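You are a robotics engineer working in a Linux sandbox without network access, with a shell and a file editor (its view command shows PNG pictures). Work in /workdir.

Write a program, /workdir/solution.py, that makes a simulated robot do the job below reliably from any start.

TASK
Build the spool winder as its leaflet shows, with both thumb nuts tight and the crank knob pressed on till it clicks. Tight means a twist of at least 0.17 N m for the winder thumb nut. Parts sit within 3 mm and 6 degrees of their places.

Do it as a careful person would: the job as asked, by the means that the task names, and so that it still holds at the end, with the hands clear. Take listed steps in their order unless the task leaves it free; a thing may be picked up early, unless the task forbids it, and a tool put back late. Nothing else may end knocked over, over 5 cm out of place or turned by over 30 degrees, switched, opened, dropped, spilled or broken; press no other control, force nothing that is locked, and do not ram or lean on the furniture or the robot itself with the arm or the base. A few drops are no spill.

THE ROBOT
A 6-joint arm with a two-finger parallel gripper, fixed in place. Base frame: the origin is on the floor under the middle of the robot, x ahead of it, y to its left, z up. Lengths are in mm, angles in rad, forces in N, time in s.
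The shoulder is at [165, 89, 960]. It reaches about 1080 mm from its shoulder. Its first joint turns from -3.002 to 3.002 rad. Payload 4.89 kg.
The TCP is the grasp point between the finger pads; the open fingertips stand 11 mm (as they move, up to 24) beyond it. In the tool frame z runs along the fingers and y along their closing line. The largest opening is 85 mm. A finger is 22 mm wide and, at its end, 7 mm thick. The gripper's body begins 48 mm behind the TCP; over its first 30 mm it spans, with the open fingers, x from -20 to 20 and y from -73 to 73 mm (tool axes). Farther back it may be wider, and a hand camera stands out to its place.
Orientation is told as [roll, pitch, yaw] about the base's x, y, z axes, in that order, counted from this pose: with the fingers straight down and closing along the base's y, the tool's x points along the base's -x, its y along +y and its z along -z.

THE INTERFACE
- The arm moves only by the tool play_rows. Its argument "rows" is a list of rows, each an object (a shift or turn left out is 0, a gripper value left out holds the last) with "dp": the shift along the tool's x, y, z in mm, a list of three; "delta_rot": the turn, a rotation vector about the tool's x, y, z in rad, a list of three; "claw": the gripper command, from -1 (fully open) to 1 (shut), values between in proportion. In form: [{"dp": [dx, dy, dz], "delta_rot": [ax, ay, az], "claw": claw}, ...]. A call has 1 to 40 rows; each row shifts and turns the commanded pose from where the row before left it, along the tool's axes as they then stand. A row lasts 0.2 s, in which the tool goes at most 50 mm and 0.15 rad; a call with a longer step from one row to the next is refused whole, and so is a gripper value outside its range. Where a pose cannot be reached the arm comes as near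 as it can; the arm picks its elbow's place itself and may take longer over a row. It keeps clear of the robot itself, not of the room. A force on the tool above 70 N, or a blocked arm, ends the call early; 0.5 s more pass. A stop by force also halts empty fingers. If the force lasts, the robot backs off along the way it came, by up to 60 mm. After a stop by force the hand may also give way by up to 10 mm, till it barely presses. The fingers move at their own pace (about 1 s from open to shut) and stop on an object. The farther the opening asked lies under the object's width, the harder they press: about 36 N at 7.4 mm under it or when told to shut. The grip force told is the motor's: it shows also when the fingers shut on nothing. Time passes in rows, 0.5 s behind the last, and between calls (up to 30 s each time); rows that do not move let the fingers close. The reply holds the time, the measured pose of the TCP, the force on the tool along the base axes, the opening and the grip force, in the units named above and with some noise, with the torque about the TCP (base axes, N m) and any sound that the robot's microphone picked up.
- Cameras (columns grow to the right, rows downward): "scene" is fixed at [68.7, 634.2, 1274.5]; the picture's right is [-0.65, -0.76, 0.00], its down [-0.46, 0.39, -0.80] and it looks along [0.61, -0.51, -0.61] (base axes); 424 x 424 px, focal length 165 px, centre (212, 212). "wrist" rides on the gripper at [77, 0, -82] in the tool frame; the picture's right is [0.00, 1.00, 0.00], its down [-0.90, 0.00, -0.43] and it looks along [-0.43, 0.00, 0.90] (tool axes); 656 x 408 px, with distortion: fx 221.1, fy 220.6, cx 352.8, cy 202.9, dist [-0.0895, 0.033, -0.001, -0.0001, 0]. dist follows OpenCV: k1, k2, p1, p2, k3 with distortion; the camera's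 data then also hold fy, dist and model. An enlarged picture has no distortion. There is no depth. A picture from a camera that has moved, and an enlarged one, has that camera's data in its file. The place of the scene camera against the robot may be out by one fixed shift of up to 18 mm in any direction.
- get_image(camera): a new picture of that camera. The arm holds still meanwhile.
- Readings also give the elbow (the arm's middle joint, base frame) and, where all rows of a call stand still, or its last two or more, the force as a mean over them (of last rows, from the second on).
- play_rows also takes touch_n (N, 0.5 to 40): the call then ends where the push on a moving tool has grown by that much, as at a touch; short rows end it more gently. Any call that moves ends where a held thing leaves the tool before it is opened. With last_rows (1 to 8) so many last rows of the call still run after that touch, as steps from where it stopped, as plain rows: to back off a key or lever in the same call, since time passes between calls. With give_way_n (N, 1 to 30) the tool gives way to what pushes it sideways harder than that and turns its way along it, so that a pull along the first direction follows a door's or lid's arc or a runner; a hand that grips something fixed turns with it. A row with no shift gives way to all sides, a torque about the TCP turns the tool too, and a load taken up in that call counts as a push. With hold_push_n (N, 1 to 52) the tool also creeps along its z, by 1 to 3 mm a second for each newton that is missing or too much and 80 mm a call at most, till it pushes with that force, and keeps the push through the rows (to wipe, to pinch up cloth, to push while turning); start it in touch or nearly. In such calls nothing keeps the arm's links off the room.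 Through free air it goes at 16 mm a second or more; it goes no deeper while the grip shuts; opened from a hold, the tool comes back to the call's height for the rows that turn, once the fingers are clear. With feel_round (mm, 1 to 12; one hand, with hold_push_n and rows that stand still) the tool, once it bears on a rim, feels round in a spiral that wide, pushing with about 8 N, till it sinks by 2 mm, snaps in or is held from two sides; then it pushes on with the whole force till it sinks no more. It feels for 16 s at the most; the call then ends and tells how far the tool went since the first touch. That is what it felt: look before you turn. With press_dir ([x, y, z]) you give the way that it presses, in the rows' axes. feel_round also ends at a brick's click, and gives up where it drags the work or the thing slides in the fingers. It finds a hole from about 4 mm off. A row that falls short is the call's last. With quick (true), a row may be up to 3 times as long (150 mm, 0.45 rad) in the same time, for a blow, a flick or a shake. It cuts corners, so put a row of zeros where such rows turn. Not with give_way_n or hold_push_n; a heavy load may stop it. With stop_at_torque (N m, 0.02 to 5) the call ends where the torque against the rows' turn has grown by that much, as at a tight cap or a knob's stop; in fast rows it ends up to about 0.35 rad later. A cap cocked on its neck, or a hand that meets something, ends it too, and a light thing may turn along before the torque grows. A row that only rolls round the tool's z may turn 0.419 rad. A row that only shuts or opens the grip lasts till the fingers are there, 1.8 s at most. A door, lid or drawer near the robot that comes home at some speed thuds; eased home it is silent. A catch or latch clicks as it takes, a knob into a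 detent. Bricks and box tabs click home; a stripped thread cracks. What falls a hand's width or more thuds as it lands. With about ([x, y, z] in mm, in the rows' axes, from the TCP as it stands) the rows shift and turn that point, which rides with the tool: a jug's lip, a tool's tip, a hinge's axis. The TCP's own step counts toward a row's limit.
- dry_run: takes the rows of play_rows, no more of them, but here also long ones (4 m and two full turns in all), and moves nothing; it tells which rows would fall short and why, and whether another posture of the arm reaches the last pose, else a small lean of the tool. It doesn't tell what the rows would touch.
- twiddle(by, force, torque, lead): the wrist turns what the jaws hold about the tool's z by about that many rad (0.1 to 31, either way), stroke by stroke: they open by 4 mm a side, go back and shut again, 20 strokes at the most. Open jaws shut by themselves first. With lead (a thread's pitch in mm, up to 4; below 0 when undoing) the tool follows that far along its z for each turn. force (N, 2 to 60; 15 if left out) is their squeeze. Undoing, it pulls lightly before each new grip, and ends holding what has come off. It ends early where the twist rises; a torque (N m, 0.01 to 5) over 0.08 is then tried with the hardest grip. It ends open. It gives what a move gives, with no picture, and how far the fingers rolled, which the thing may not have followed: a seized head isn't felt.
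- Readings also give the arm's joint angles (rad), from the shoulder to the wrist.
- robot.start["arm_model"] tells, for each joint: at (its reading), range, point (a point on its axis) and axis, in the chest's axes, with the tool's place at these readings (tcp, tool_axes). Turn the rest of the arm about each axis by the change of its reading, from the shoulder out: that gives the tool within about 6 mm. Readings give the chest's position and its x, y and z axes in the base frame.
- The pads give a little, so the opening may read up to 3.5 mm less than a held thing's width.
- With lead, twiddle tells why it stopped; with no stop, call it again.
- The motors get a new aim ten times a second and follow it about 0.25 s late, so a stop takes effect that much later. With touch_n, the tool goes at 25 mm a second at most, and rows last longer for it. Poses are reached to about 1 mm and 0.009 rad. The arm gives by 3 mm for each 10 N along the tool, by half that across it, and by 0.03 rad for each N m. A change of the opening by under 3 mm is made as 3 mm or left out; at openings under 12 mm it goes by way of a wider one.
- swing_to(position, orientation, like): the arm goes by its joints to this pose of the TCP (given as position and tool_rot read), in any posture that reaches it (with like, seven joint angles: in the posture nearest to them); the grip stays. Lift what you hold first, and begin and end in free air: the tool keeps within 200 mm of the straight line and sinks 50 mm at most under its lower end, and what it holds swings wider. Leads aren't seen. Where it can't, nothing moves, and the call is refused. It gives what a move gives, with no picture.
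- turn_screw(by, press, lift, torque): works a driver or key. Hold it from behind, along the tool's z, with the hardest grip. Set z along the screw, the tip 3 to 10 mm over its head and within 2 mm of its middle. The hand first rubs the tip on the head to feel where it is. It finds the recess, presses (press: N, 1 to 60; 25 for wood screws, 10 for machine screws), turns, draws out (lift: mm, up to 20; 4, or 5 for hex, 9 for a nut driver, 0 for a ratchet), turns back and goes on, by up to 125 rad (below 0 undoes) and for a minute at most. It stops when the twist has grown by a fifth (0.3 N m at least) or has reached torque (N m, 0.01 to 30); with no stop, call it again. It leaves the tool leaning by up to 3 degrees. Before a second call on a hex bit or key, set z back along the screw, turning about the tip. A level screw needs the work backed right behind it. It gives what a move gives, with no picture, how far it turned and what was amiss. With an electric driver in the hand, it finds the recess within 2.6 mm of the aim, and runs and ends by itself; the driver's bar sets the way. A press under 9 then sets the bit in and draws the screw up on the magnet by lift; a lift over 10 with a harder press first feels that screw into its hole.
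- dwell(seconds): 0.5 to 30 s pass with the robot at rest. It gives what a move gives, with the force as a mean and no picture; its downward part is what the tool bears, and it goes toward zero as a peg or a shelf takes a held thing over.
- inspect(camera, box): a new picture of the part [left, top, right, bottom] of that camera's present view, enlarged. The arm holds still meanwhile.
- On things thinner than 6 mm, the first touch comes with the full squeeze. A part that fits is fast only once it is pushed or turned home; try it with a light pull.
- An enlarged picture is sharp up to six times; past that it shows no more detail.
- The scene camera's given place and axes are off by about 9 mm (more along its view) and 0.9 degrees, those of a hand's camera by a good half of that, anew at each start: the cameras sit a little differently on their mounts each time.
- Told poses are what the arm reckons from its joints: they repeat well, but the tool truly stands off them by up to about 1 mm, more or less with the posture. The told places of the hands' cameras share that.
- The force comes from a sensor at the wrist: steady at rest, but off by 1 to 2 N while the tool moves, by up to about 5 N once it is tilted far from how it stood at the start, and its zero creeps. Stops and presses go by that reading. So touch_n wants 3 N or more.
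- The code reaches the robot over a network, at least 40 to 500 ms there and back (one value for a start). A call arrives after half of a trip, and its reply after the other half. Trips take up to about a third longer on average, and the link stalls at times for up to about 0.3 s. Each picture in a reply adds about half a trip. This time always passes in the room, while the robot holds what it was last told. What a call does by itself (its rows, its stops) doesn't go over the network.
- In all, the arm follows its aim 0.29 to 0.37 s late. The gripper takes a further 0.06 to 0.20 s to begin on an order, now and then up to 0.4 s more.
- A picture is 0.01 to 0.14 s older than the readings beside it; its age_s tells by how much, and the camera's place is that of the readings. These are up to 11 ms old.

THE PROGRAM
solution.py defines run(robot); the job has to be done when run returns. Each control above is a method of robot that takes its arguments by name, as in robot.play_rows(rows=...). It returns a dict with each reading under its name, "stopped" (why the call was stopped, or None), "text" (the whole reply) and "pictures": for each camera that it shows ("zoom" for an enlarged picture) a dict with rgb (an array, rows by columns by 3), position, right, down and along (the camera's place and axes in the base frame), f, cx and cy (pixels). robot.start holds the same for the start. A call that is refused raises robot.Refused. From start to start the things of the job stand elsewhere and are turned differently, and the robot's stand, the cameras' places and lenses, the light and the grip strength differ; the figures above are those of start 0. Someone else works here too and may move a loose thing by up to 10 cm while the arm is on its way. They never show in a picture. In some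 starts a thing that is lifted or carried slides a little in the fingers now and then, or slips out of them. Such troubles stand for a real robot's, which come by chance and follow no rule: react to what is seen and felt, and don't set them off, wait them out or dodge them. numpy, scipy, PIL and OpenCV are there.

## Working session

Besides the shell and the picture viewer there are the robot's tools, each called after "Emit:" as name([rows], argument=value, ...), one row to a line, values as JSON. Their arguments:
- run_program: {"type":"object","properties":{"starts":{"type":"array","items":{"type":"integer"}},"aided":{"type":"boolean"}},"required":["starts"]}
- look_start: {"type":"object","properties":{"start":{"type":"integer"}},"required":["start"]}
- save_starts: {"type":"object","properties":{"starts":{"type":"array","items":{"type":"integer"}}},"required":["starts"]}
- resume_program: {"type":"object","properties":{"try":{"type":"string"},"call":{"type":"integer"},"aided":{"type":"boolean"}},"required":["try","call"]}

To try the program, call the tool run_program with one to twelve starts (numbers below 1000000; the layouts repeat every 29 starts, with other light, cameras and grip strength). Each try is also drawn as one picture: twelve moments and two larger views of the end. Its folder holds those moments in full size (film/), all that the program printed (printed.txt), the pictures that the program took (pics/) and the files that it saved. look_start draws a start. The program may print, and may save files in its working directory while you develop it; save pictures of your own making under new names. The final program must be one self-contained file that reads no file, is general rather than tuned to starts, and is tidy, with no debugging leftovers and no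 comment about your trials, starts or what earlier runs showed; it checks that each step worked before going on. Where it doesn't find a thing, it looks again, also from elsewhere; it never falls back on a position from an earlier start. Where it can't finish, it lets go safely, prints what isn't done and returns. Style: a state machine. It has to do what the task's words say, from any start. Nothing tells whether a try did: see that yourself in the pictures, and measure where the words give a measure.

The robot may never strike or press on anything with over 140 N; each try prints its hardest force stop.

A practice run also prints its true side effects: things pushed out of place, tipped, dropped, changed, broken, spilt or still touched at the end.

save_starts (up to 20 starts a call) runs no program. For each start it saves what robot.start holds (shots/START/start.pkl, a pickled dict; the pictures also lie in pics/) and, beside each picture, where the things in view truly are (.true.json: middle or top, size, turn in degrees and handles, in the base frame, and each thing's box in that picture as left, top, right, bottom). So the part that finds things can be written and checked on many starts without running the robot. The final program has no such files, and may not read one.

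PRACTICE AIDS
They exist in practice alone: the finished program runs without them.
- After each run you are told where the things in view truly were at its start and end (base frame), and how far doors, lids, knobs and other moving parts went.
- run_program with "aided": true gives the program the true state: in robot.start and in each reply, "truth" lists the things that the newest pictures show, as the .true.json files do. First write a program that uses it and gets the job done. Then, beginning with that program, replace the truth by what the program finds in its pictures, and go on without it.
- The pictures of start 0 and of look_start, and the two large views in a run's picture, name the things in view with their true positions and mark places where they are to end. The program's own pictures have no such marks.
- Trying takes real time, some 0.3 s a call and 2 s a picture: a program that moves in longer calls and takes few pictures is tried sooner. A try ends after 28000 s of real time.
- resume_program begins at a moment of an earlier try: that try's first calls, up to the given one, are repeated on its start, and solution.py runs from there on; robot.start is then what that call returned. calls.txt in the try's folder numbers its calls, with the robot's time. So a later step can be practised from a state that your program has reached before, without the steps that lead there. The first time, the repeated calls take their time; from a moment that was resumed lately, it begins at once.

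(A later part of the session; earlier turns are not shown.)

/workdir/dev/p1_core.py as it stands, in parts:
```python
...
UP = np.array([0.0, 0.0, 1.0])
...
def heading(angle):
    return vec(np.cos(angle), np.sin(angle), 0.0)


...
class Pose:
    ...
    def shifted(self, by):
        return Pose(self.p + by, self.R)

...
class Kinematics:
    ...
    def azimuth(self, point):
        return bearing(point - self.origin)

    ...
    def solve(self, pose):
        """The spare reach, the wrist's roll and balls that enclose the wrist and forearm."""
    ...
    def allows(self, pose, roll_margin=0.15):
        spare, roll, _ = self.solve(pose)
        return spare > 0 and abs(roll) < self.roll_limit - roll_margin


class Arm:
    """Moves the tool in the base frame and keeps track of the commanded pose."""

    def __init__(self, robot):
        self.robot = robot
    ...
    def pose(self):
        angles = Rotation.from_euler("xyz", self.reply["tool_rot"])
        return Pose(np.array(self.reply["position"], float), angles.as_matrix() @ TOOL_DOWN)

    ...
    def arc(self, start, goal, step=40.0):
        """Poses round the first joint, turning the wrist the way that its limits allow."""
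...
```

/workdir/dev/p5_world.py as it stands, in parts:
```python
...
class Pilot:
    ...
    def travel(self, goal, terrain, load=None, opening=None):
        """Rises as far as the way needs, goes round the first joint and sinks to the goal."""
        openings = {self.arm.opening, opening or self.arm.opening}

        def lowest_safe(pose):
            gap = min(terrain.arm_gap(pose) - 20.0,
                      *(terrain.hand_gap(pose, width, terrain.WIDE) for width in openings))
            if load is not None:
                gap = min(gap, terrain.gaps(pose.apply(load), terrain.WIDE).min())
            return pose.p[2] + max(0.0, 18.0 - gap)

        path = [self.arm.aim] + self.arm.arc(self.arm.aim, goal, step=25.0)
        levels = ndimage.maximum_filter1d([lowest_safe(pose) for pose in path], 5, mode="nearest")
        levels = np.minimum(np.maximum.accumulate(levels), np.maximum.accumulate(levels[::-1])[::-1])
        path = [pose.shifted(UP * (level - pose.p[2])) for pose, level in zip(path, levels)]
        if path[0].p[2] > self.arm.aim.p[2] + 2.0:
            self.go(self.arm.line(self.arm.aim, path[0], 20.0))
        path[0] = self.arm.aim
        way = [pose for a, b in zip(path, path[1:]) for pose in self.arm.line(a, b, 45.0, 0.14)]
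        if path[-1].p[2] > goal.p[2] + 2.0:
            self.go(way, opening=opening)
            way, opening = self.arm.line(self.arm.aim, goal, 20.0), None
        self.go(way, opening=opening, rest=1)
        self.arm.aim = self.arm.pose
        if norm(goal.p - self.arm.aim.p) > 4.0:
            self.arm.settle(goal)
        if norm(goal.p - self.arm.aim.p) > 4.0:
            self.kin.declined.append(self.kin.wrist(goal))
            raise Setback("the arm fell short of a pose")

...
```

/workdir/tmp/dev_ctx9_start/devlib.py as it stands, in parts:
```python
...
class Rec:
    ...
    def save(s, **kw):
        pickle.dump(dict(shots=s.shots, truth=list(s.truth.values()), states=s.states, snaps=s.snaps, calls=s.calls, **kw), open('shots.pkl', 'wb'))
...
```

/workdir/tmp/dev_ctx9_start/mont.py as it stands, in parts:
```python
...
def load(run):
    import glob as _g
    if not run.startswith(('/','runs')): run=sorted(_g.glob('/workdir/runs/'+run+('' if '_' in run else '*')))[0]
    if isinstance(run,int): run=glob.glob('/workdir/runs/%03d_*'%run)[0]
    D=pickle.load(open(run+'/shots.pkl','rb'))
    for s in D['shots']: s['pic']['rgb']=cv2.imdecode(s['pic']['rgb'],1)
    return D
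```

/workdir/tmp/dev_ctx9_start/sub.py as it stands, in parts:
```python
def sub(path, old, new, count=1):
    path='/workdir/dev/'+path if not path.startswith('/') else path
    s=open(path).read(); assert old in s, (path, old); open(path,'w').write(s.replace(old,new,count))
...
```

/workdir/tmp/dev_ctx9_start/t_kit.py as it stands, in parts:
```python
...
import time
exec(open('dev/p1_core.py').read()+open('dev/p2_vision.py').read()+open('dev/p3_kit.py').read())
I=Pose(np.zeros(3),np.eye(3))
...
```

View /workdir/runs/039_start28/film.png

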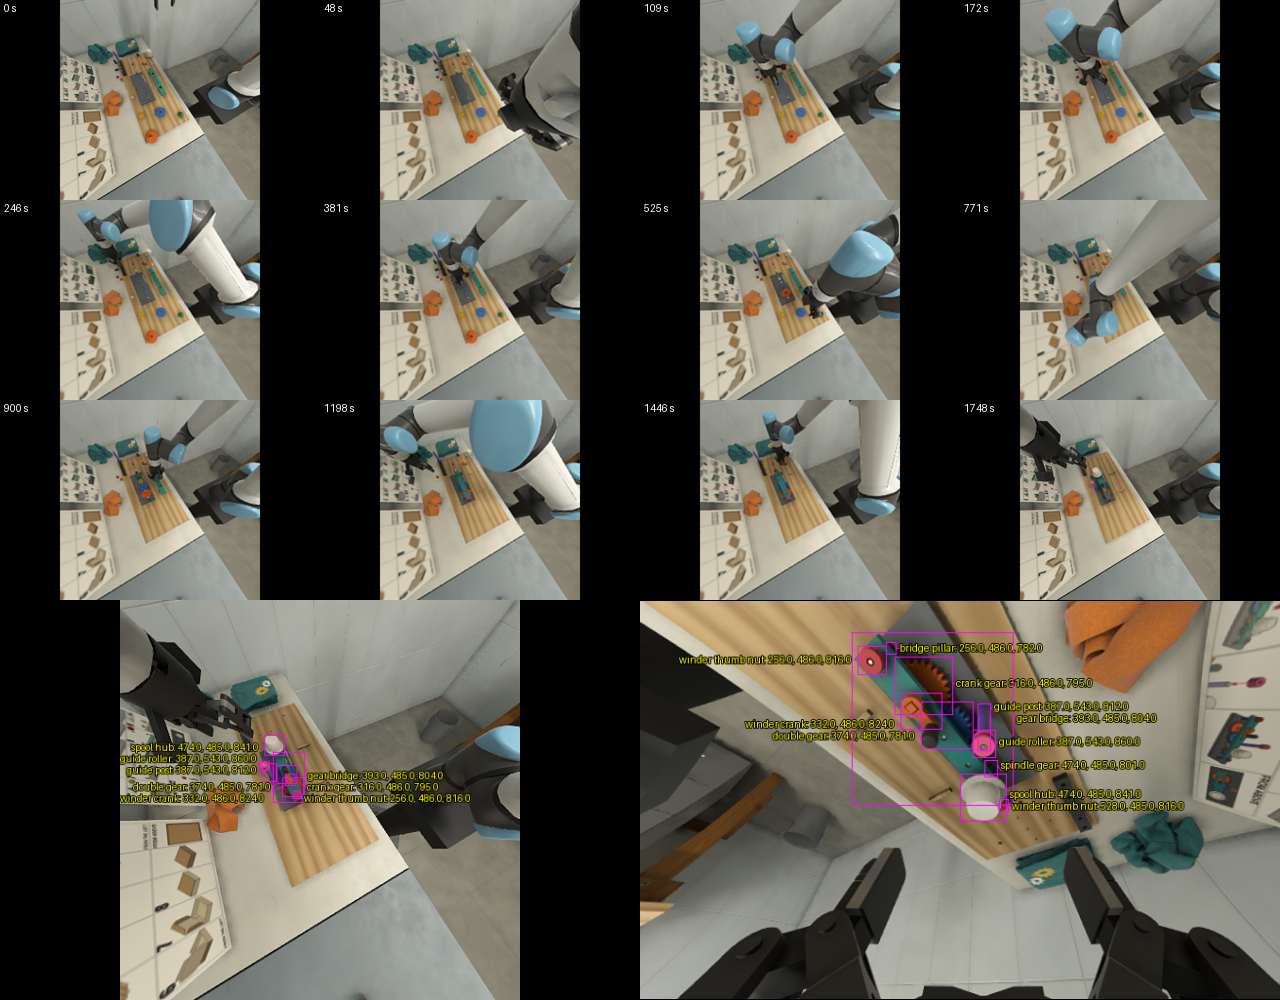

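```bash
cd /workdir; sed -n 1,80p dev/devlib.py | cut -c1-200; grep -n -E "^ *(33[5-9]|34[0-9]|350)\b" runs/039_start28/calls.txt | cut -c1-260
```

```text
import zlib, base64, pickle, time, traceback, builtins
VERBOSE = True
_log = open('log.txt', 'w')
def LOG(*a):
    builtins.print(*a, file=_log, flush=True)
_KNOWN = ('clock','position','tool_rot','force','ft_torque','opening','finger_force','joint angles','elbow',"joints allow a turn about the tool's z of",'chest position','chest axes','mean force')
def SHOW(arm, tag):
    l = arm.reply
    ex = [x for x in l['text'].split('\n') if x.split(':')[0] not in _KNOWN and not x.startswith('truth')]
    LOG('  ', tag, 'F', np.round(l.get('mean force', l['force']), 1), 'T', l['ft_torque'], 'op', l['opening'], 't', l['clock'], ' | '.join(ex)[:400])
def LOGPLAN(b):
    g = b.grasp
    LOG("plan", b.part.kind.name, *(("cost %.2f" % g.cost, "slant %.0f" % np.degrees(np.pi - g.held.tilt), "lean %.0f %.0f" % tuple(np.degrees(np.pi - s.tool.tilt) for s in (g.pick, g.place)), "ends" 
def TAG(state, b):
    rec = b.robot; k = b.steps.index(b.step) if b.step else -1
    rec.tag = '%d:%s' % (k, state.name)
    if state.name in ('SIGHT', 'RECOVER', 'SURVEY', 'LEAVE', 'SEARCH'):
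        LOG('==', rec.tag, b.step.kind.name if b.step else '', 'call', rec.n, 'clock', b.arm.reply['clock'], 'real %.0f' % (time.time() - rec.t0))
    if state.name == 'SIGHT':
        w = b.world; P = lambda q: (q.p, q.R)
        rec.snaps.append(dict(step=k, call=rec.n, kit=P(w.kit), m=P(b.eye.mount_error), gains=b.eye.gains,
            parts=[(p.kind.name, P(p.pose), p.placed, p.measured) for p in w.parts], steps=[s.part and w.parts.index(s.part) for s in b.steps],
            cloths=zlib.compress((w.cloths - TABLE).astype(np.uint8).tobytes()),
            start={'arm_model': rec.start['arm_model'], 'chest position': rec.start['chest position'],
                   'pictures': {'wrist': {k: v for k, v in rec.start['pictures']['wrist'].items() if k != 'rgb'}}}))
    rec.states.append((rec.tag, rec.n, [(p.kind.name, p.pose.p, p.pose.R, p.placed) for p in b.world.parts]))
class Rec:
    """dev wrapper: records zoom pictures and truth"""
    def __init__(s, robot):
        s.r = robot; s.start = robot.start; s.Refused = robot.Refused; s.shots = []; s.tag = ''; s.truth = {}; s.note(robot.start); s.op = 85; s.n = 0
        s.t0 = time.time(); s.states = []; s.snaps = []; s.calls = []; s.peak = (0, '')
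    def note(s, r):
        for t in r.get('truth') or []:
            s.truth[(t['name'], tuple(t['centre']))] = t
    def __getattr__(s, n):
        f = getattr(s.r, n)
        def g(**kw):
            r = f(**kw); s.note(r); s.n += 1
            if 'opening' in r: s.op = r['opening']
            if n == 'inspect':
                d = dict(r['pictures']['zoom']); d['rgb'] = cv2.imencode('.jpg', d['rgb'], [1, 95])[1]
                s.shots.append(dict(tag=s.tag, pic=d, op=s.op, truth=r.get('truth'), call=s.n))
            else:
                s.calls.append((s.n, s.tag, n, {k: v for k, v in kw.items() if k != 'rows'}, len(kw.get('rows', ())), r['text'][:1500]))
                ex = [x for x in r['text'].split('\n') if x.split(':')[0] not in _KNOWN and not x.startswith('truth')]
                if ex and not kw.get('touch_n') and n == 'play_rows' and not kw.get('hold_push_n'): LOG('   !! call', s.n, s.tag, ' | '.join(ex)[:300])
            return r
        return g
    def save(s, **kw):
        pickle.dump(dict(shots=s.shots, truth=list(s.truth.values()), states=s.states, snaps=s.snaps, calls=s.calls, **kw), open('shots.pkl', 'wb'))
def run(robot):
    rec = Rec(robot)
    S = pickle.loads(base64.b64decode(SNAP)) if 'SNAP' in globals() else None
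    if S:
        rec.start = {**robot.start, **S['start']}; rec.start['pictures']['wrist']['rgb'] = np.zeros((408, 656, 3)); rec.n = S['call']
    b = Builder(rec)
    if S:
        w = b.world; w.kit = Pose(*S['kit']); b.eye.mount_error = Pose(*S['m']); b.eye.gains = S['gains']; K = {k.name: k for k in STOCK}
        w.parts = [Part(K[n], Pose(*q), pl, me) for n, q, pl, me in S['parts']]
        for s, i in zip(b.steps, S['steps']): s.part = None if i is None else w.parts[i]
        w.cloths = np.frombuffer(zlib.decompress(S['cloths']), np.uint8).reshape(Terrain.SIZE).astype(np.float32) + np.float32(TABLE)
        b.level_known = True; b.find_kit = lambda: (b.survey() if "RESURVEY" in globals() else None, State.NEXT_STEP)[1]
    if 'STOP_AT' in globals():
        nxt = b.next_step
        b.next_step = lambda: State.LEAVE if b.steps[STOP_AT].part else nxt()
    def both(*a): builtins.print(*a); LOG(*a)
    globals()['print'] = both
    try:
        PATCH(b) if 'PATCH' in globals() else None
        b.run()
    except Exception:
        print(traceback.format_exc()[-700:])
    kit = b.world.kit
    print('calls', rec.n, 'pics', len(rec.shots), 'clock', b.arm.reply['clock'], 'real %.0f' % (time.time() - rec.t0))
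    rec.save(kit=kit and (kit.p, kit.R), m=(b.eye.mount_error.p, b.eye.mount_error.R), gains=b.eye.gains)
335:335 645.1 s play_rows
336:336 645.3 s inspect
337:337 647.6 s play_rows
338:338 648.7 s play_rows
339:339 649.8 s play_rows
340:340 650.9 s play_rows
341:341 653.3 s play_rows
342:342 653.5 s inspect
343:343 654.8 s play_rows
344:344 656.5 s play_rows
345:345 657.6 s play_rows
346:346 658.7 s play_rows
347:347 659.9 s play_rows
348:348 661.0 s play_rows
349:349 662.1 s play_rows
350:350 663.2 s play_rows
```

```bash
cd /workdir; python3 - <<'E'
import pickle
d=pickle.load(open('runs/039_start28/shots.pkl','rb'))
for c in d['calls']:
    if c[0] in (335,337,340,341,343,344,347,350,351):
        L=[l for l in c[5].split('\n') if l.split(':')[0] in('position','tool_rot','joint angles','elbow')]
        print(c[0],c[4],' | '.join(L))
print(d['snaps'][0]['start']['arm_model'], d['snaps'][0]['start']['chest position'])
E
```

```text
335 2 position: [120.4, 304.0, 885.2] | tool_rot: [-0.002, -0.553, 2.791] | joint angles: [0.527, -0.276, 0.0, 2.51, 1.859, 1.152, -2.344] | elbow: [-44.1, -52.1, 1369.1]
337 25 position: [93.3, 313.6, 885.2] | tool_rot: [0.211, -0.241, 2.168] | joint angles: [0.782, -0.311, 0.0, 2.517, 2.037, 1.3, -1.435] | elbow: [-36.8, -87.1, 1365.0]
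340 39 position: [93.3, 313.6, 885.2] | tool_rot: [0.211, -0.242, 2.17] | joint angles: [0.782, -0.311, 0.0, 2.517, 2.037, 1.299, -1.435] | elbow: [-36.8, -87.1, 1365.0]
341 7 position: [120.2, 303.6, 885.4] | tool_rot: [-0.002, -0.548, 2.784] | joint angles: [0.527, -0.283, 0.0, 2.513, 1.862, 1.154, -2.334] | elbow: [-45.9, -54.2, 1368.0]
343 1 position: [120.0, 303.3, 888.2] | tool_rot: [-0.002, -0.546, 2.782] | joint angles: [0.529, -0.29, 0.0, 2.51, 1.852, 1.155, -2.332] | elbow: [-49.0, -55.0, 1366.8]
344 27 position: [104.2, 310.1, 892.7] | tool_rot: [0.162, -0.328, 2.395] | joint angles: [0.712, -0.328, 0.0, 2.503, 1.969, 1.269, -1.74] | elbow: [-47.8, -84.1, 1362.0]
347 40 position: [104.1, 310.1, 892.7] | tool_rot: [0.162, -0.328, 2.395] | joint angles: [0.71, -0.328, 0.0, 2.503, 1.969, 1.267, -1.742] | elbow: [-47.8, -84.1, 1362.0]
350 4 position: [104.1, 310.1, 892.7] | tool_rot: [0.162, -0.328, 2.395] | joint angles: [0.71, -0.328, 0.0, 2.503, 1.969, 1.267, -1.742] | elbow: [-47.8, -84.1, 1362.0]
351 4 position: [119.9, 303.5, 888.9] | tool_rot: [-0.002, -0.548, 2.784] | joint angles: [0.527, -0.293, 0.0, 2.508, 1.848, 1.154, -2.334] | elbow: [-49.0, -56.0, 1367.1]
{'at': [0.13928, 0.10908, 0.0, 1.57429, 1.68389, 1.57167, 0.13963], 'range': [[-2.96706, 2.96706], [-1.65806, 1.95477], [0.0, 0.0], [0.03491, 2.86234], [-1.15192, 4.76475], [-2.96706, 2.96706], [-3.05433, 3.05433]], 'point': [[60.0, 0.0, 0.0], [40.8, 136.7, 0.0], [40.8, 136.7, 0.0], [104.8, 13.4, 422.5], [490.6, 67.4, 378.5], [473.0, 193.2, 378.5], [572.1, 207.0, 278.5]], 'axis': [[0.0, 0.0, 1.0], [-0.1388, 0.9903, 0.0], [0.0, 0.0, 0.0], [-0.1388, 0.9903, 0.0], [0.1388, -0.9903, 0.0], [-0.9903, -0.1388, -0.0005], [0.0006, -0.0007, -1.0]], 'slides': [False, False, False, False, False, False, False],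 'tcp': [572.2, 206.9, 136.5], 'tool_axes': [[-1.0, 0.0003, -0.0006], [0.0003, 1.0, -0.0007], [0.0006, -0.0007, -1.0]]} [0.1, 0.1, 960.0]
```

```bash
cd /workdir; cp -r dev tmp/dev_ctx10_start; cat dev/sub.py; python3 - <<'E'
import sys; sys.path.insert(0,'dev')
from sub import *
sub('p1_core.py','''        return spare > 0 and abs(roll) < self.roll_limit - roll_margin
''','''        return spare > 0 and abs(roll) < self.roll_limit - roll_margin

    def eased(self, pose):
        """The pose, moved outward as far as it takes for the arm to pass the robot's own stand."""
        moved = (pose.shifted(heading(self.azimuth(pose.p)) * length) for length in range(0, 200, 10))
        return next((other for other in moved if self.solve(other)[0] > 0), pose)
''')
sub('p5_world.py','''        path = [self.arm.aim] + self.arm.arc(self.arm.aim, goal, step=25.0)
        levels = ndimage.maximum_filter1d([lowest_safe(pose) for pose in path], 5, mode="nearest")
        levels = np.minimum(np.maximum.accumulate(levels), np.maximum.accumulate(levels[::-1])[::-1])
        path = [pose.shifted(UP * (level - pose.p[2])) for pose, level in zip(path, levels)]
''','''        def raised(poses):
            levels = ndimage.maximum_filter1d([lowest_safe(pose) for pose in poses], 5, mode="nearest")
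            levels = np.minimum(np.maximum.accumulate(levels), np.maximum.accumulate(levels[::-1])[::-1])
            return [pose.shifted(UP * (level - pose.p[2])) for pose, level in zip(poses, levels)]

        path = raised([self.arm.aim] + self.arm.arc(self.arm.aim, goal, step=25.0))
        if not all(map(self.kin.allows, path)):
            path = raised([self.arm.aim, *map(self.kin.eased, path[1:-1]), goal])
''')
E
python3 dev/resume.py 039_start28 9 9; sed -n 1,30p dev/resume.py
```

```text
def sub(path, old, new, count=1):
    path='/workdir/dev/'+path if not path.startswith('/') else path
    s=open(path).read(); assert old in s, (path, old); open(path,'w').write(s.replace(old,new,count))
def between(path, a, b, new):
    path='/workdir/dev/'+path
    s=open(path).read(); i=s.index(a); j=s.index(b,i) if b else len(s); open(path,'w').write(s[:i]+new+s[j:])
built
call 329
# usage: resume.py RUN STEP [STOP_AT]  -> builds solution.py that starts at that step's SIGHT
import sys,pickle,base64,os
D=pickle.load(open('/workdir/runs/%s/shots.pkl'%sys.argv[1],'rb'))
S=[s for s in D['snaps'] if s['step']==int(sys.argv[2])][0]
open('/tmp/snap.py','w').write('\nSNAP=%r\n'%base64.b64encode(pickle.dumps(S))+('STOP_AT=%s\n'%sys.argv[3] if len(sys.argv)>3 else ''))
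os.system('/workdir/dev/mk.sh /tmp/snap.py'); print('call',S['call'])
```

Emit:
resume_program(try="039_start28", call=329, aided=true)

```text
start 28: the program ran to its end; ended at 699 s after 34 calls; force stops 0; side effects: none; picture: runs/040_start28/film.png
truly, at the start (base frame, mm): steel axle middle [599.0, 591.0, 776.0], turned 0.0 degrees; steel axle middle [641.0, 591.0, 776.0], turned 0.0 degrees; steel axle middle [683.0, 591.0, 776.0], turned 0.0 degrees; steel axle middle [725.0, 591.0, 776.0], turned 0.0 degrees; gear spacer middle [340.0, 598.0, 755.0], turned 109.0 degrees; gear spacer middle [589.0, 311.0, 755.0], turned -139.0 degrees; bridge pillar middle [787.0, 635.0, 757.0], turned 83.0 degrees; bridge pillar middle [690.0, 645.0, 749.0], turned -3.0 degrees; crank gear middle [17.0, 575.0, 779.0], turned 86.0 degrees; double gear middle [131.0, 450.0, 765.0], turned -169.0 degrees; idler gear middle [175.0, 586.0, 759.0], turned 13.0 degrees; spindle gear middle [53.0, 328.0, 773.0], turned -24.0 degrees; gear bridge middle [392.0, 361.0, 764.0], turned 0.0 degrees; winder crank middle [634.0, 380.0, 763.0], turned -127.0 degrees; spool hub middle [711.0, 292.0, 780.0], turned 101.0 degrees; guide post middle [767.0, 591.0, 810.0], turned 0.0 degrees
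truly, at the end (base frame, mm): steel axle middle [374.0, 486.0, 780.0], turned 13.0 degrees; steel axle middle [431.0, 486.0, 780.0], turned 16.0 degrees; gear spacer middle [431.0, 486.0, 771.0], turned 95.0 degrees; bridge pillar middle [787.0, 635.0, 757.0], turned 83.0 degrees; bridge pillar middle [690.0, 645.0, 749.0], turned -3.0 degrees; crank gear middle [317.0, 486.0, 795.0], turned 93.0 degrees; double gear middle [374.0, 486.0, 781.0], turned -175.0 degrees; idler gear middle [431.0, 486.0, 787.0], turned -32.0 degrees; spindle gear middle [474.0, 487.0, 801.0], turned -45.0 degrees; gear bridge middle [392.0, 361.0, 764.0], turned 0.0 degrees; winder crank middle [634.0, 380.0, 763.0], turned -127.0 degrees; spool hub middle [711.0, 292.0, 780.0], turned 101.0 degrees; guide post middle [767.0, 591.0, 810.0], turned 0.0 degrees; guide roller middle [686.0, 483.0, 757.0], turned 151.0 degrees; winder thumb nut middle [556.0, 633.0, 751.0], turned 73.0 degrees; winder thumb nut middle [601.0, 660.0, 747.0], turned -10.0 degrees
Not done: pillar, pillar, bridge, thumb nut, thumb nut, crank, spool hub, guide post, crank knob, guide roller
calls 363 pics 8 clock 699.0 real 33
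```

```bash
cd /workdir; python3 dev/final.py; cp solution.py tmp/final_041.py; grep -n -i -E "trial|start [0-9]|earlier run|debug|TODO" solution.py
```

```text
2598 lines; 0 over 120
```

Emit:
run_program(starts=[48,49,50,51,52,53,54,55,56,57])

```text
start 48: the program ran to its end; ended at 1663 s after 755 calls; force stops 0; side effects: none; picture: runs/041_start48/film.png
truly, at the start (base frame, mm): steel axle middle [549.0, 691.0, 776.0], turned 0.0 degrees; steel axle middle [591.0, 691.0, 776.0], turned 0.0 degrees; steel axle middle [633.0, 691.0, 776.0], turned 0.0 degrees; steel axle middle [675.0, 691.0, 776.0], turned 0.0 degrees; gear spacer middle [537.0, 568.0, 755.0], turned -131.0 degrees; gear spacer middle [538.0, 790.0, 746.0], turned -81.0 degrees; bridge pillar middle [586.0, 834.0, 757.0], turned -53.0 degrees; bridge pillar middle [737.0, 489.0, 766.0], turned 5.0 degrees; crank gear middle [28.0, 670.0, 779.0], turned 18.0 degrees; double gear middle [-16.0, 505.0, 765.0], turned -17.0 degrees; idler gear middle [143.0, 692.0, 759.0], turned 145.0 degrees; spindle gear middle [147.0, 412.0, 773.0], turned -109.0 degrees; gear bridge middle [342.0, 461.0, 764.0], turned 0.0 degrees; winder crank middle [415.0, 720.0, 763.0], turned -116.0 degrees; spool hub middle [698.0, 414.0, 780.0], turned 124.0 degrees; guide post middle [717.0, 691.0, 810.0], turned 0.0 degrees
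truly, at the end (base frame, mm): steel axle middle [324.0, 586.0, 780.0], turned 15.0 degrees; steel axle middle [381.0, 586.0, 780.0], turned 1.0 degrees; gear spacer middle [381.0, 586.0, 771.0], turned -71.0 degrees; bridge pillar middle [478.0, 586.0, 782.0], turned 21.0 degrees; crank gear middle [267.0, 585.0, 795.0], turned 0.0 degrees; double gear middle [324.0, 586.0, 781.0], turned -56.0 degrees; idler gear middle [381.0, 586.0, 787.0], turned 93.0 degrees; spindle gear middle [424.0, 586.0, 801.0], turned -119.0 degrees; gear bridge middle [343.0, 586.0, 804.0], turned 0.0 degrees; winder crank middle [283.0, 585.0, 824.0], turned 0.0 degrees; spool hub middle [424.0, 586.0, 841.0], turned 149.0 degrees; guide post middle [336.0, 643.0, 812.0], turned 15.0 degrees; guide roller middle [336.0, 643.0, 860.0], turned 51.0 degrees; winder thumb nut middle [206.0, 585.0, 816.0], turned -34.0 degrees; winder thumb nut middle [478.0, 586.0, 816.0], turned -44.0 degrees; crank knob middle [304.0, 585.0, 836.0], turned -159.0 degrees
Setback in PICK: the spacer is no longer where it was measured
Looking for a missing spacer.
A thumb nut bears a twist of 0.26 N m.
A thumb nut bears a twist of 0.27 N m.
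The spool winder is built.

start 49: the program ran to its end; ended at 1996 s after 761 calls; force stops 0; side effects: none; picture: runs/041_start49/film.png
truly, at the start (base frame, mm): steel axle middle [877.0, 100.0, 776.0], turned -45.0 degrees; steel axle middle [907.0, 71.0, 776.0], turned -45.0 degrees; steel axle middle [936.0, 41.0, 776.0], turned -45.0 degrees; steel axle middle [966.0, 11.0, 776.0], turned -45.0 degrees; gear spacer middle [544.0, 33.0, 755.0], turned 155.0 degrees; bridge pillar middle [1007.0, 131.0, 757.0], turned -94.0 degrees; bridge pillar middle [709.0, -176.0, 757.0], turned 166.0 degrees; crank gear middle [440.0, 479.0, 779.0], turned 1.0 degrees; double gear middle [305.0, 412.0, 760.0], turned -95.0 degrees; idler gear middle [521.0, 377.0, 759.0], turned 123.0 degrees; spindle gear middle [356.0, 235.0, 773.0], turned -23.0 degrees; gear bridge middle [568.0, 84.0, 764.0], turned -45.0 degrees; winder crank middle [761.0, -50.0, 763.0], turned -90.0 degrees; spool hub middle [813.0, -147.0, 780.0], turned -45.0 degrees; guide post middle [996.0, -18.0, 810.0], turned -45.0 degrees; guide roller middle [871.0, -103.0, 757.0], turned -166.0 degrees
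truly, at the end (base frame, mm): steel axle middle [644.0, 186.0, 780.0], turned -46.0 degrees; steel axle middle [684.0, 145.0, 780.0], turned -45.0 degrees; gear spacer middle [684.0, 145.0, 771.0], turned 104.0 degrees; bridge pillar middle [752.0, 76.0, 782.0], turned -164.0 degrees; crank gear middle [604.0, 226.0, 795.0], turned -47.0 degrees; double gear middle [644.0, 186.0, 781.0], turned 141.0 degrees; idler gear middle [684.0, 145.0, 787.0], turned 70.0 degrees; spindle gear middle [714.0, 115.0, 801.0], turned -80.0 degrees; gear bridge middle [657.0, 172.0, 804.0], turned -45.0 degrees; winder crank middle [615.0, 215.0, 824.0], turned -47.0 degrees; spool hub middle [714.0, 115.0, 841.0], turned -82.0 degrees; guide post middle [693.0, 218.0, 812.0], turned -30.0 degrees; guide roller middle [693.0, 217.0, 860.0], turned -151.0 degrees; winder thumb nut middle [752.0, 76.0, 816.0], turned -25.0 degrees; winder thumb nut middle [561.0, 269.0, 816.0], turned -136.0 degrees; crank knob middle [629.0, 200.0, 836.0], turned 143.0 degrees
A thumb nut bears a twist of 0.31 N m.
A thumb nut bears a twist of 0.44 N m.
The spool winder is built.

start 50: the program ran to its end; ended at 2006 s after 923 calls; force stops 0; side effects: none; picture: runs/041_start50/film.png
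truly, at the start (base frame, mm): steel axle middle [877.0, 171.0, 776.0], turned -45.0 degrees; steel axle middle [907.0, 141.0, 776.0], turned -45.0 degrees; steel axle middle [936.0, 112.0, 776.0], turned -45.0 degrees; steel axle middle [966.0, 82.0, 776.0], turned -45.0 degrees; gear spacer middle [750.0, 337.0, 755.0], turned -140.0 degrees; gear spacer middle [798.0, -108.0, 755.0], turned -148.0 degrees; bridge pillar middle [1025.0, 100.0, 749.0], turned 130.0 degrees; crank gear middle [430.0, 566.0, 779.0], turned 36.0 degrees; double gear middle [325.0, 499.0, 760.0], turned -58.0 degrees; idler gear middle [548.0, 501.0, 759.0], turned 150.0 degrees; spindle gear middle [327.0, 344.0, 773.0], turned -166.0 degrees; gear bridge middle [568.0, 155.0, 764.0], turned -45.0 degrees; winder crank middle [713.0, 48.0, 763.0], turned 45.0 degrees; spool hub middle [962.0, 261.0, 771.0], turned 119.0 degrees; guide post middle [996.0, 52.0, 810.0], turned -45.0 degrees; winder thumb nut middle [720.0, -58.0, 756.0], turned 144.0 degrees
truly, at the end (base frame, mm): steel axle middle [642.0, 256.0, 780.0], turned -34.0 degrees; steel axle middle [683.0, 215.0, 780.0], turned -48.0 degrees; gear spacer middle [683.0, 215.0, 771.0], turned -170.0 degrees; bridge pillar middle [752.0, 146.0, 782.0], turned -13.0 degrees; crank gear middle [602.0, 296.0, 795.0], turned 43.0 degrees; double gear middle [642.0, 256.0, 781.0], turned -150.0 degrees; idler gear middle [683.0, 215.0, 787.0], turned 83.0 degrees; spindle gear middle [713.0, 185.0, 801.0], turned 137.0 degrees; gear bridge middle [656.0, 242.0, 804.0], turned -45.0 degrees; winder crank middle [613.0, 284.0, 824.0], turned -47.0 degrees; spool hub middle [713.0, 185.0, 841.0], turned 139.0 degrees; guide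 post middle [693.0, 288.0, 812.0], turned 26.0 degrees; guide roller middle [693.0, 287.0, 860.0], turned -15.0 degrees; winder thumb nut middle [560.0, 339.0, 816.0], turned 140.0 degrees; winder thumb nut middle [752.0, 146.0, 816.0], turned 116.0 degrees; crank knob middle [627.0, 269.0, 836.0], turned -154.0 degrees
Setback in FIT: the arm stopped on its way: stopped in row 1: the held thing left the tool; the commanded pose is now the measured one
A thumb nut bears a twist of 0.32 N m.
A thumb nut bears a twist of 0.40 N m.
Setback in FIT: the guide post does not find its way in
The spool winder is built.

start 51: the program ran to its end; ended at 1724 s after 790 calls; force stops 0; side effects: none; picture: runs/041_start51/film.png
truly, at the start (base frame, mm): steel axle middle [599.0, 641.0, 776.0], turned 0.0 degrees; steel axle middle [641.0, 641.0, 776.0], turned 0.0 degrees; steel axle middle [683.0, 641.0, 776.0], turned 0.0 degrees; steel axle middle [725.0, 641.0, 776.0], turned 0.0 degrees; gear spacer middle [624.0, 367.0, 755.0], turned 90.0 degrees; bridge pillar middle [657.0, 608.0, 766.0], turned 48.0 degrees; bridge pillar middle [683.0, 349.0, 766.0], turned 173.0 degrees; crank gear middle [5.0, 622.0, 779.0], turned 137.0 degrees; double gear middle [-16.0, 493.0, 762.0], turned -113.0 degrees; idler gear middle [188.0, 639.0, 759.0], turned -96.0 degrees; spindle gear middle [192.0, 436.0, 773.0], turned 78.0 degrees; gear bridge middle [392.0, 411.0, 764.0], turned 0.0 degrees; winder crank middle [620.0, 421.0, 763.0], turned 0.0 degrees; spool hub middle [749.0, 426.0, 780.0], turned -7.0 degrees; guide post middle [767.0, 641.0, 810.0], turned 0.0 degrees; guide roller middle [627.0, 782.0, 748.0], turned 167.0 degrees
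truly, at the end (base frame, mm): steel axle middle [373.0, 536.0, 780.0], turned 11.0 degrees; steel axle middle [430.0, 536.0, 780.0], turned 12.0 degrees; gear spacer middle [430.0, 536.0, 771.0], turned 105.0 degrees; bridge pillar middle [527.0, 535.0, 782.0], turned -157.0 degrees; crank gear middle [316.0, 536.0, 795.0], turned 90.0 degrees; double gear middle [373.0, 536.0, 781.0], turned 103.0 degrees; idler gear middle [430.0, 537.0, 787.0], turned -122.0 degrees; spindle gear middle [473.0, 536.0, 801.0], turned 15.0 degrees; gear bridge middle [392.0, 536.0, 804.0], turned 0.0 degrees; winder crank middle [332.0, 537.0, 824.0], turned 0.0 degrees; spool hub middle [473.0, 536.0, 841.0], turned 13.0 degrees; guide post middle [386.0, 594.0, 812.0], turned 15.0 degrees; guide roller middle [387.0, 594.0, 860.0], turned -119.0 degrees; winder thumb nut middle [256.0, 536.0, 816.0], turned 54.0 degrees; winder thumb nut middle [528.0, 536.0, 816.0], turned 76.0 degrees; crank knob middle [353.0, 537.0, 836.0], turned 122.0 degrees
A thumb nut bears a twist of 0.29 N m.
A thumb nut bears a twist of 0.28 N m.
Looking for a missing crank.
The spool winder is built.

start 52: the program ran to its end; ended at 1678 s after 776 calls; force stops 0; side effects: none; picture: runs/041_start52/film.png
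truly, at the start (base frame, mm): steel axle middle [841.0, -99.0, 776.0], turned -90.0 degrees; steel axle middle [841.0, -141.0, 776.0], turned -90.0 degrees; steel axle middle [841.0, -183.0, 776.0], turned -90.0 degrees; steel axle middle [841.0, -225.0, 776.0], turned -90.0 degrees; gear spacer middle [850.0, 137.0, 755.0], turned -104.0 degrees; bridge pillar middle [657.0, -175.0, 766.0], turned 178.0 degrees; bridge pillar middle [704.0, -217.0, 766.0], turned 48.0 degrees; crank gear middle [788.0, 489.0, 779.0], turned -116.0 degrees; double gear middle [676.0, 441.0, 765.0], turned -90.0 degrees; idler gear middle [697.0, 342.0, 759.0], turned 160.0 degrees; spindle gear middle [572.0, 425.0, 773.0], turned -4.0 degrees; gear bridge middle [611.0, 108.0, 764.0], turned -90.0 degrees; winder crank middle [601.0, -141.0, 763.0], turned -65.0 degrees; spool hub middle [548.0, -250.0, 780.0], turned -26.0 degrees; guide post middle [841.0, -267.0, 810.0], turned -90.0 degrees; guide roller middle [929.0, -191.0, 748.0], turned 69.0 degrees
truly, at the end (base frame, mm): steel axle middle [736.0, 70.0, 780.0], turned -56.0 degrees; crank gear middle [736.0, 184.0, 795.0], turned -179.0 degrees; double gear middle [735.0, 127.0, 781.0], turned -114.0 degrees; idler gear middle [736.0, 70.0, 787.0], turned 85.0 degrees; spindle gear middle [735.0, 27.0, 801.0], turned -65.0 degrees; gear bridge middle [736.0, 108.0, 804.0], turned -90.0 degrees; winder crank middle [736.0, 168.0, 824.0], turned -89.0 degrees; spool hub middle [735.0, 27.0, 841.0], turned 25.0 degrees; guide post middle [793.0, 114.0, 812.0], turned -60.0 degrees; guide roller middle [793.0, 114.0, 860.0], turned 84.0 degrees; winder thumb nut middle [735.0, 244.0, 816.0], turned 172.0 degrees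; crank knob middle [736.0, 147.0, 836.0], turned 30.0 degrees; winder base middle [748.0, 107.0, 786.0], turned -90.0 degrees; winder kit board middle [706.0, 106.0, 751.0], turned -90.0 degrees; towel middle [987.0, 121.0, 767.0], its own corners [[927.0, 122.0, 741.0], [989.0, 52.0, 759.0], [924.0, 100.0, 790.0], [993.0, 245.0, 741.0]], 22% lying open
A thumb nut bears a twist of 0.40 N m.
Setback in PICK: the thumb nut is no longer where it was measured
Looking for a missing thumb nut.
A thumb nut bears a twist of 0.38 N m.
The spool winder is built.

start 53: the program ran to its end; ended at 1642 s after 791 calls; force stops 0; side effects: none; picture: runs/041_start53/film.png
truly, at the start (base frame, mm): gear spacer middle [610.0, -511.0, 755.0], turned -112.0 degrees; bridge pillar middle [486.0, -798.0, 757.0], turned 34.0 degrees; bridge pillar middle [183.0, -658.0, 766.0], turned 112.0 degrees; crank gear middle [850.0, -249.0, 779.0], turned -114.0 degrees; double gear middle [736.0, -185.0, 765.0], turned 49.0 degrees; idler gear middle [733.0, -336.0, 759.0], turned -135.0 degrees; spindle gear middle [556.0, -186.0, 773.0], turned -164.0 degrees; gear bridge middle [438.0, -356.0, 764.0], turned -135.0 degrees; winder crank middle [353.0, -599.0, 763.0], turned 154.0 degrees; spool hub middle [250.0, -605.0, 780.0], turned -44.0 degrees; guide post middle [335.0, -783.0, 810.0], turned -135.0 degrees; guide roller middle [426.0, -796.0, 748.0], turned 128.0 degrees; winder thumb nut middle [629.0, -552.0, 749.0], turned -135.0 degrees; winder thumb nut middle [545.0, -700.0, 747.0], turned 64.0 degrees; crank knob middle [271.0, -429.0, 759.0], turned 0.0 degrees
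truly, at the end (base frame, mm): steel axle middle [499.0, -472.0, 780.0], turned -120.0 degrees; crank gear middle [580.0, -391.0, 795.0], turned -136.0 degrees; double gear middle [539.0, -432.0, 781.0], turned 16.0 degrees; idler gear middle [499.0, -472.0, 787.0], turned 122.0 degrees; spindle gear middle [469.0, -502.0, 801.0], turned 146.0 degrees; gear bridge middle [526.0, -445.0, 804.0], turned -135.0 degrees; winder crank middle [568.0, -403.0, 824.0], turned -136.0 degrees; spool hub middle [469.0, -503.0, 841.0], turned -34.0 degrees; guide post middle [571.0, -482.0, 812.0], turned -120.0 degrees; guide roller middle [571.0, -481.0, 860.0], turned 143.0 degrees; winder thumb nut middle [623.0, -348.0, 816.0], turned -170.0 degrees; winder thumb nut middle [430.0, -540.0, 816.0], turned 32.0 degrees; crank knob middle [554.0, -417.0, 836.0], turned 14.0 degrees; winder base middle [535.0, -454.0, 786.0], turned -135.0 degrees; winder kit board middle [504.0, -425.0, 751.0], turned -135.0 degrees; towel middle [713.0, -612.0, 767.0], its own corners [[671.0, -569.0, 741.0], [665.0, -662.0, 759.0], [653.0, -583.0, 790.0], [805.0, -529.0, 741.0]], 22% lying open
A thumb nut bears a twist of 0.27 N m.
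A thumb nut bears a twist of 0.27 N m.
The spool winder is built.

start 54: the program ran to its end; ended at 1855 s after 781 calls; force stops 0; side effects: none; picture: runs/041_start54/film.png
truly, at the start (base frame, mm): steel axle middle [806.0, 171.0, 776.0], turned -45.0 degrees; steel axle middle [836.0, 141.0, 776.0], turned -45.0 degrees; steel axle middle [865.0, 112.0, 776.0], turned -45.0 degrees; steel axle middle [895.0, 82.0, 776.0], turned -45.0 degrees; gear spacer middle [615.0, -24.0, 755.0], turned 50.0 degrees; gear spacer middle [684.0, -131.0, 755.0], turned 48.0 degrees; bridge pillar middle [871.0, 299.0, 757.0], turned 155.0 degrees; bridge pillar middle [766.0, 47.0, 766.0], turned -15.0 degrees; crank gear middle [358.0, 595.0, 777.0], turned -118.0 degrees; double gear middle [284.0, 478.0, 765.0], turned -66.0 degrees; idler gear middle [308.0, 276.0, 759.0], turned 125.0 degrees; spindle gear middle [241.0, 383.0, 773.0], turned 13.0 degrees; gear bridge middle [497.0, 155.0, 764.0], turned -45.0 degrees; winder crank middle [690.0, -12.0, 763.0], turned 141.0 degrees; spool hub middle [742.0, -76.0, 780.0], turned -45.0 degrees; guide post middle [925.0, 52.0, 810.0], turned -45.0 degrees
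truly, at the end (base frame, mm): steel axle middle [572.0, 256.0, 780.0], turned -33.0 degrees; steel axle middle [612.0, 215.0, 780.0], turned -32.0 degrees; crank gear middle [532.0, 297.0, 795.0], turned 136.0 degrees; double gear middle [572.0, 256.0, 781.0], turned -80.0 degrees; idler gear middle [612.0, 215.0, 787.0], turned 67.0 degrees; spindle gear middle [643.0, 185.0, 801.0], turned -31.0 degrees; gear bridge middle [585.0, 242.0, 804.0], turned -45.0 degrees; winder crank middle [544.0, 286.0, 824.0], turned -44.0 degrees; spool hub middle [643.0, 185.0, 841.0], turned -30.0 degrees; guide post middle [622.0, 287.0, 812.0], turned -30.0 degrees; guide roller middle [622.0, 287.0, 860.0], turned -166.0 degrees; winder thumb nut middle [489.0, 339.0, 816.0], turned -29.0 degrees; crank knob middle [559.0, 271.0, 836.0], turned 103.0 degrees; winder base middle [595.0, 251.0, 786.0], turned -45.0 degrees; winder kit board middle [566.0, 220.0, 751.0], turned -45.0 degrees; towel middle [753.0, 430.0, 767.0], its own corners [[711.0, 388.0, 741.0], [804.0, 382.0, 759.0], [724.0, 370.0, 790.0], [671.0, 522.0, 741.0]], 22% lying open
Setback in FIT: the arm stopped on its way: stopped in row 1: the held thing left the tool; the commanded pose is now the measured one
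A thumb nut bears a twist of 0.26 N m.
A thumb nut bears a twist of 0.27 N m.
The spool winder is built.

start 55: the program ran to its end; ended at 1957 s after 824 calls; force stops 0; side effects: none; picture: runs/041_start55/film.png
truly, at the start (base frame, mm): steel axle middle [649.0, 641.0, 776.0], turned 0.0 degrees; steel axle middle [691.0, 641.0, 776.0], turned 0.0 degrees; steel axle middle [733.0, 641.0, 776.0], turned 0.0 degrees; steel axle middle [775.0, 641.0, 776.0], turned 0.0 degrees; gear spacer middle [399.0, 702.0, 746.0], turned -168.0 degrees; gear spacer middle [760.0, 416.0, 755.0], turned 94.0 degrees; bridge pillar middle [752.0, 599.0, 766.0], turned -78.0 degrees; bridge pillar middle [833.0, 483.0, 766.0], turned 171.0 degrees; crank gear middle [129.0, 621.0, 779.0], turned 71.0 degrees; double gear middle [135.0, 459.0, 765.0], turned -89.0 degrees; idler gear middle [219.0, 606.0, 759.0], turned 0.0 degrees; spindle gear middle [242.0, 433.0, 773.0], turned -110.0 degrees; gear bridge middle [442.0, 411.0, 764.0], turned 0.0 degrees; winder crank middle [699.0, 461.0, 763.0], turned 151.0 degrees; spool hub middle [795.0, 340.0, 780.0], turned -68.0 degrees; guide post middle [817.0, 641.0, 810.0], turned 0.0 degrees
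truly, at the end (base frame, mm): steel axle middle [424.0, 536.0, 780.0], turned 13.0 degrees; steel axle middle [481.0, 536.0, 780.0], turned 9.0 degrees; gear spacer middle [481.0, 536.0, 771.0], turned 152.0 degrees; bridge pillar middle [306.0, 535.0, 782.0], turned -76.0 degrees; bridge pillar middle [578.0, 536.0, 782.0], turned 173.0 degrees; crank gear middle [366.0, 536.0, 795.0], turned 90.0 degrees; double gear middle [423.0, 536.0, 781.0], turned -107.0 degrees; idler gear middle [481.0, 536.0, 787.0], turned -43.0 degrees; spindle gear middle [524.0, 536.0, 801.0], turned -136.0 degrees; gear bridge middle [443.0, 535.0, 804.0], turned 0.0 degrees; winder crank middle [383.0, 536.0, 824.0], turned 0.0 degrees; spool hub middle [524.0, 536.0, 841.0], turned -48.0 degrees; guide post middle [436.0, 594.0, 812.0], turned 15.0 degrees; guide roller middle [437.0, 594.0, 860.0], turned -151.0 degrees; winder thumb nut middle [306.0, 536.0, 816.0], turned 74.0 degrees; winder thumb nut middle [578.0, 536.0, 816.0], turned -89.0 degrees
Setback in PICK: the crank gear is no longer where it was measured
Looking for a missing crank gear.
Setback in FIT: the arm stopped on its way: stopped in row 6: the held thing left the tool; the commanded pose is now the measured one
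Looking for a missing crank gear.
A thumb nut bears a twist of 0.30 N m.
A thumb nut bears a twist of 0.27 N m.
The spool winder is built.

start 56: the program ran to its end; ended at 1792 s after 742 calls; force stops 0; side effects: none; picture: runs/041_start56/film.png
truly, at the start (base frame, mm): steel axle middle [771.0, 65.0, 776.0], turned -45.0 degrees; steel axle middle [860.0, -24.0, 776.0], turned -45.0 degrees; gear spacer middle [706.0, 144.0, 755.0], turned 175.0 degrees; gear spacer middle [626.0, -249.0, 749.0], turned -46.0 degrees; bridge pillar middle [781.0, -71.0, 766.0], turned 162.0 degrees; bridge pillar middle [614.0, -188.0, 766.0], turned 153.0 degrees; crank gear middle [302.0, 501.0, 774.0], turned 75.0 degrees; double gear middle [217.0, 382.0, 762.0], turned -163.0 degrees; idler gear middle [276.0, 204.0, 759.0], turned -43.0 degrees; spindle gear middle [348.0, 228.0, 773.0], turned 54.0 degrees; gear bridge middle [462.0, 49.0, 764.0], turned -45.0 degrees; winder crank middle [768.0, 152.0, 754.0], turned -64.0 degrees; spool hub middle [715.0, -129.0, 780.0], turned 12.0 degrees; guide post middle [890.0, -54.0, 810.0], turned -45.0 degrees; guide roller middle [994.0, 27.0, 748.0], turned 125.0 degrees; winder thumb nut middle [713.0, 43.0, 756.0], turned 141.0 degrees
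truly, at the end (base frame, mm): steel axle middle [537.0, 151.0, 780.0], turned -34.0 degrees; steel axle middle [577.0, 110.0, 780.0], turned -33.0 degrees; gear spacer middle [577.0, 110.0, 771.0], turned 157.0 degrees; bridge pillar middle [646.0, 41.0, 782.0], turned 169.0 degrees; crank gear middle [496.0, 191.0, 795.0], turned -44.0 degrees; double gear middle [537.0, 151.0, 781.0], turned 70.0 degrees; idler gear middle [577.0, 110.0, 787.0], turned -88.0 degrees; spindle gear middle [607.0, 80.0, 801.0], turned 1.0 degrees; gear bridge middle [551.0, 138.0, 804.0], turned -45.0 degrees; winder crank middle [508.0, 180.0, 824.0], turned -44.0 degrees; spool hub middle [607.0, 80.0, 841.0], turned 1.0 degrees; guide post middle [587.0, 183.0, 812.0], turned -30.0 degrees; guide roller middle [587.0, 183.0, 860.0], turned 124.0 degrees; winder thumb nut middle [454.0, 234.0, 816.0], turned 159.0 degrees; winder thumb nut middle [646.0, 41.0, 816.0], turned 43.0 degrees; crank knob middle [523.0, 166.0, 836.0], turned 95.0 degrees
A thumb nut bears a twist of 0.27 N m.
A thumb nut bears a twist of 0.31 N m.
The spool winder is built.

start 57: the program ran to its end; ended at 1560 s after 730 calls; force stops 0; side effects: none; picture: runs/041_start57/film.png
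truly, at the start (base frame, mm): steel axle middle [599.0, 591.0, 776.0], turned 0.0 degrees; steel axle middle [641.0, 591.0, 776.0], turned 0.0 degrees; steel axle middle [683.0, 591.0, 776.0], turned 0.0 degrees; steel axle middle [725.0, 591.0, 776.0], turned 0.0 degrees; gear spacer middle [340.0, 598.0, 755.0], turned 109.0 degrees; gear spacer middle [589.0, 311.0, 755.0], turned -139.0 degrees; bridge pillar middle [787.0, 635.0, 757.0], turned 83.0 degrees; bridge pillar middle [690.0, 645.0, 749.0], turned -3.0 degrees; crank gear middle [17.0, 575.0, 779.0], turned 86.0 degrees; double gear middle [131.0, 450.0, 765.0], turned -169.0 degrees; idler gear middle [175.0, 586.0, 759.0], turned 13.0 degrees; spindle gear middle [53.0, 328.0, 773.0], turned -24.0 degrees; gear bridge middle [392.0, 361.0, 764.0], turned 0.0 degrees; winder crank middle [634.0, 380.0, 763.0], turned -127.0 degrees; spool hub middle [711.0, 292.0, 780.0], turned 101.0 degrees; guide post middle [767.0, 591.0, 810.0], turned 0.0 degrees
truly, at the end (base frame, mm): steel axle middle [373.0, 487.0, 780.0], turned 11.0 degrees; steel axle middle [431.0, 486.0, 780.0], turned 11.0 degrees; gear spacer middle [431.0, 486.0, 771.0], turned 94.0 degrees; bridge pillar middle [528.0, 487.0, 782.0], turned -155.0 degrees; crank gear middle [316.0, 486.0, 795.0], turned 88.0 degrees; double gear middle [373.0, 487.0, 781.0], turned 173.0 degrees; idler gear middle [431.0, 486.0, 787.0], turned 6.0 degrees; spindle gear middle [473.0, 486.0, 801.0], turned -80.0 degrees; gear bridge middle [393.0, 486.0, 804.0], turned 0.0 degrees; winder crank middle [332.0, 486.0, 824.0], turned -1.0 degrees; spool hub middle [473.0, 487.0, 841.0], turned 100.0 degrees; guide post middle [386.0, 544.0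, 812.0], turned 0.0 degrees; guide roller middle [386.0, 545.0, 860.0], turned -164.0 degrees; winder thumb nut middle [256.0, 486.0, 816.0], turned 21.0 degrees; winder thumb nut middle [528.0, 487.0, 816.0], turned -53.0 degrees; crank knob middle [353.0, 486.0, 836.0], turned 121.0 degrees
A thumb nut bears a twist of 0.32 N m.
A thumb nut bears a twist of 0.26 N m.
The spool winder is built.
```

```bash
cd /workdir; ls runs/041_start55 runs/041_start55/film; ls runs/041_start55/pics | tail -8; python3 - <<'E'
from PIL import Image, ImageDraw
import glob
rows=[]
ims=[]
for s in range(48,58):
    fs=sorted(glob.glob(f'runs/041_start{s}/pics/*.png'))
    print(s,len(fs),fs[-2:])
    im=Image.open(f'runs/041_start{s}/film.png').crop((640,600,1280,1000)); ImageDraw.Draw(im).text((4,4),str(s),fill=(255,255,0)); ims.append(im)
for k,part in enumerate((ims[:6],ims[6:])):
    M=Image.new('RGB',(1280,400*((len(part)+1)//2)))
    for i,im in enumerate(part): M.paste(im,(640*(i%2),400*(i//2)))
    M.save(f'tmp/ends_041_{k}.png')
E
```

```text
runs/041_start55:
calls.txt
film
film.png
pics
printed.txt
solution.py

runs/041_start55/film:
00_0s.png
01_50s.png
02_116s.png
03_186s.png
04_293s.png
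05_405s.png
06_636s.png
07_835s.png
08_1032s.png
09_1353s.png
10_1619s.png
11_1957s.png
865_zoom.json
865_zoom.png
875_zoom.json
875_zoom.png
884_zoom.json
884_zoom.png
886_zoom.json
886_zoom.png
48 194 ['runs/041_start48/pics/812_zoom.png', 'runs/041_start48/pics/814_zoom.png']
49 190 ['runs/041_start49/pics/821_zoom.png', 'runs/041_start49/pics/823_zoom.png']
50 204 ['runs/041_start50/pics/983_zoom.png', 'runs/041_start50/pics/985_zoom.png']
51 199 ['runs/041_start51/pics/847_zoom.png', 'runs/041_start51/pics/849_zoom.png']
52 196 ['runs/041_start52/pics/832_zoom.png', 'runs/041_start52/pics/834_zoom.png']
53 187 ['runs/041_start53/pics/847_zoom.png', 'runs/041_start53/pics/849_zoom.png']
54 196 ['runs/041_start54/pics/841_zoom.png', 'runs/041_start54/pics/843_zoom.png']
55 207 ['runs/041_start55/pics/884_zoom.png', 'runs/041_start55/pics/886_zoom.png']
56 189 ['runs/041_start56/pics/799_zoom.png', 'runs/041_start56/pics/801_zoom.png']
57 186 ['runs/041_start57/pics/786_zoom.png', 'runs/041_start57/pics/788_zoom.png']
```

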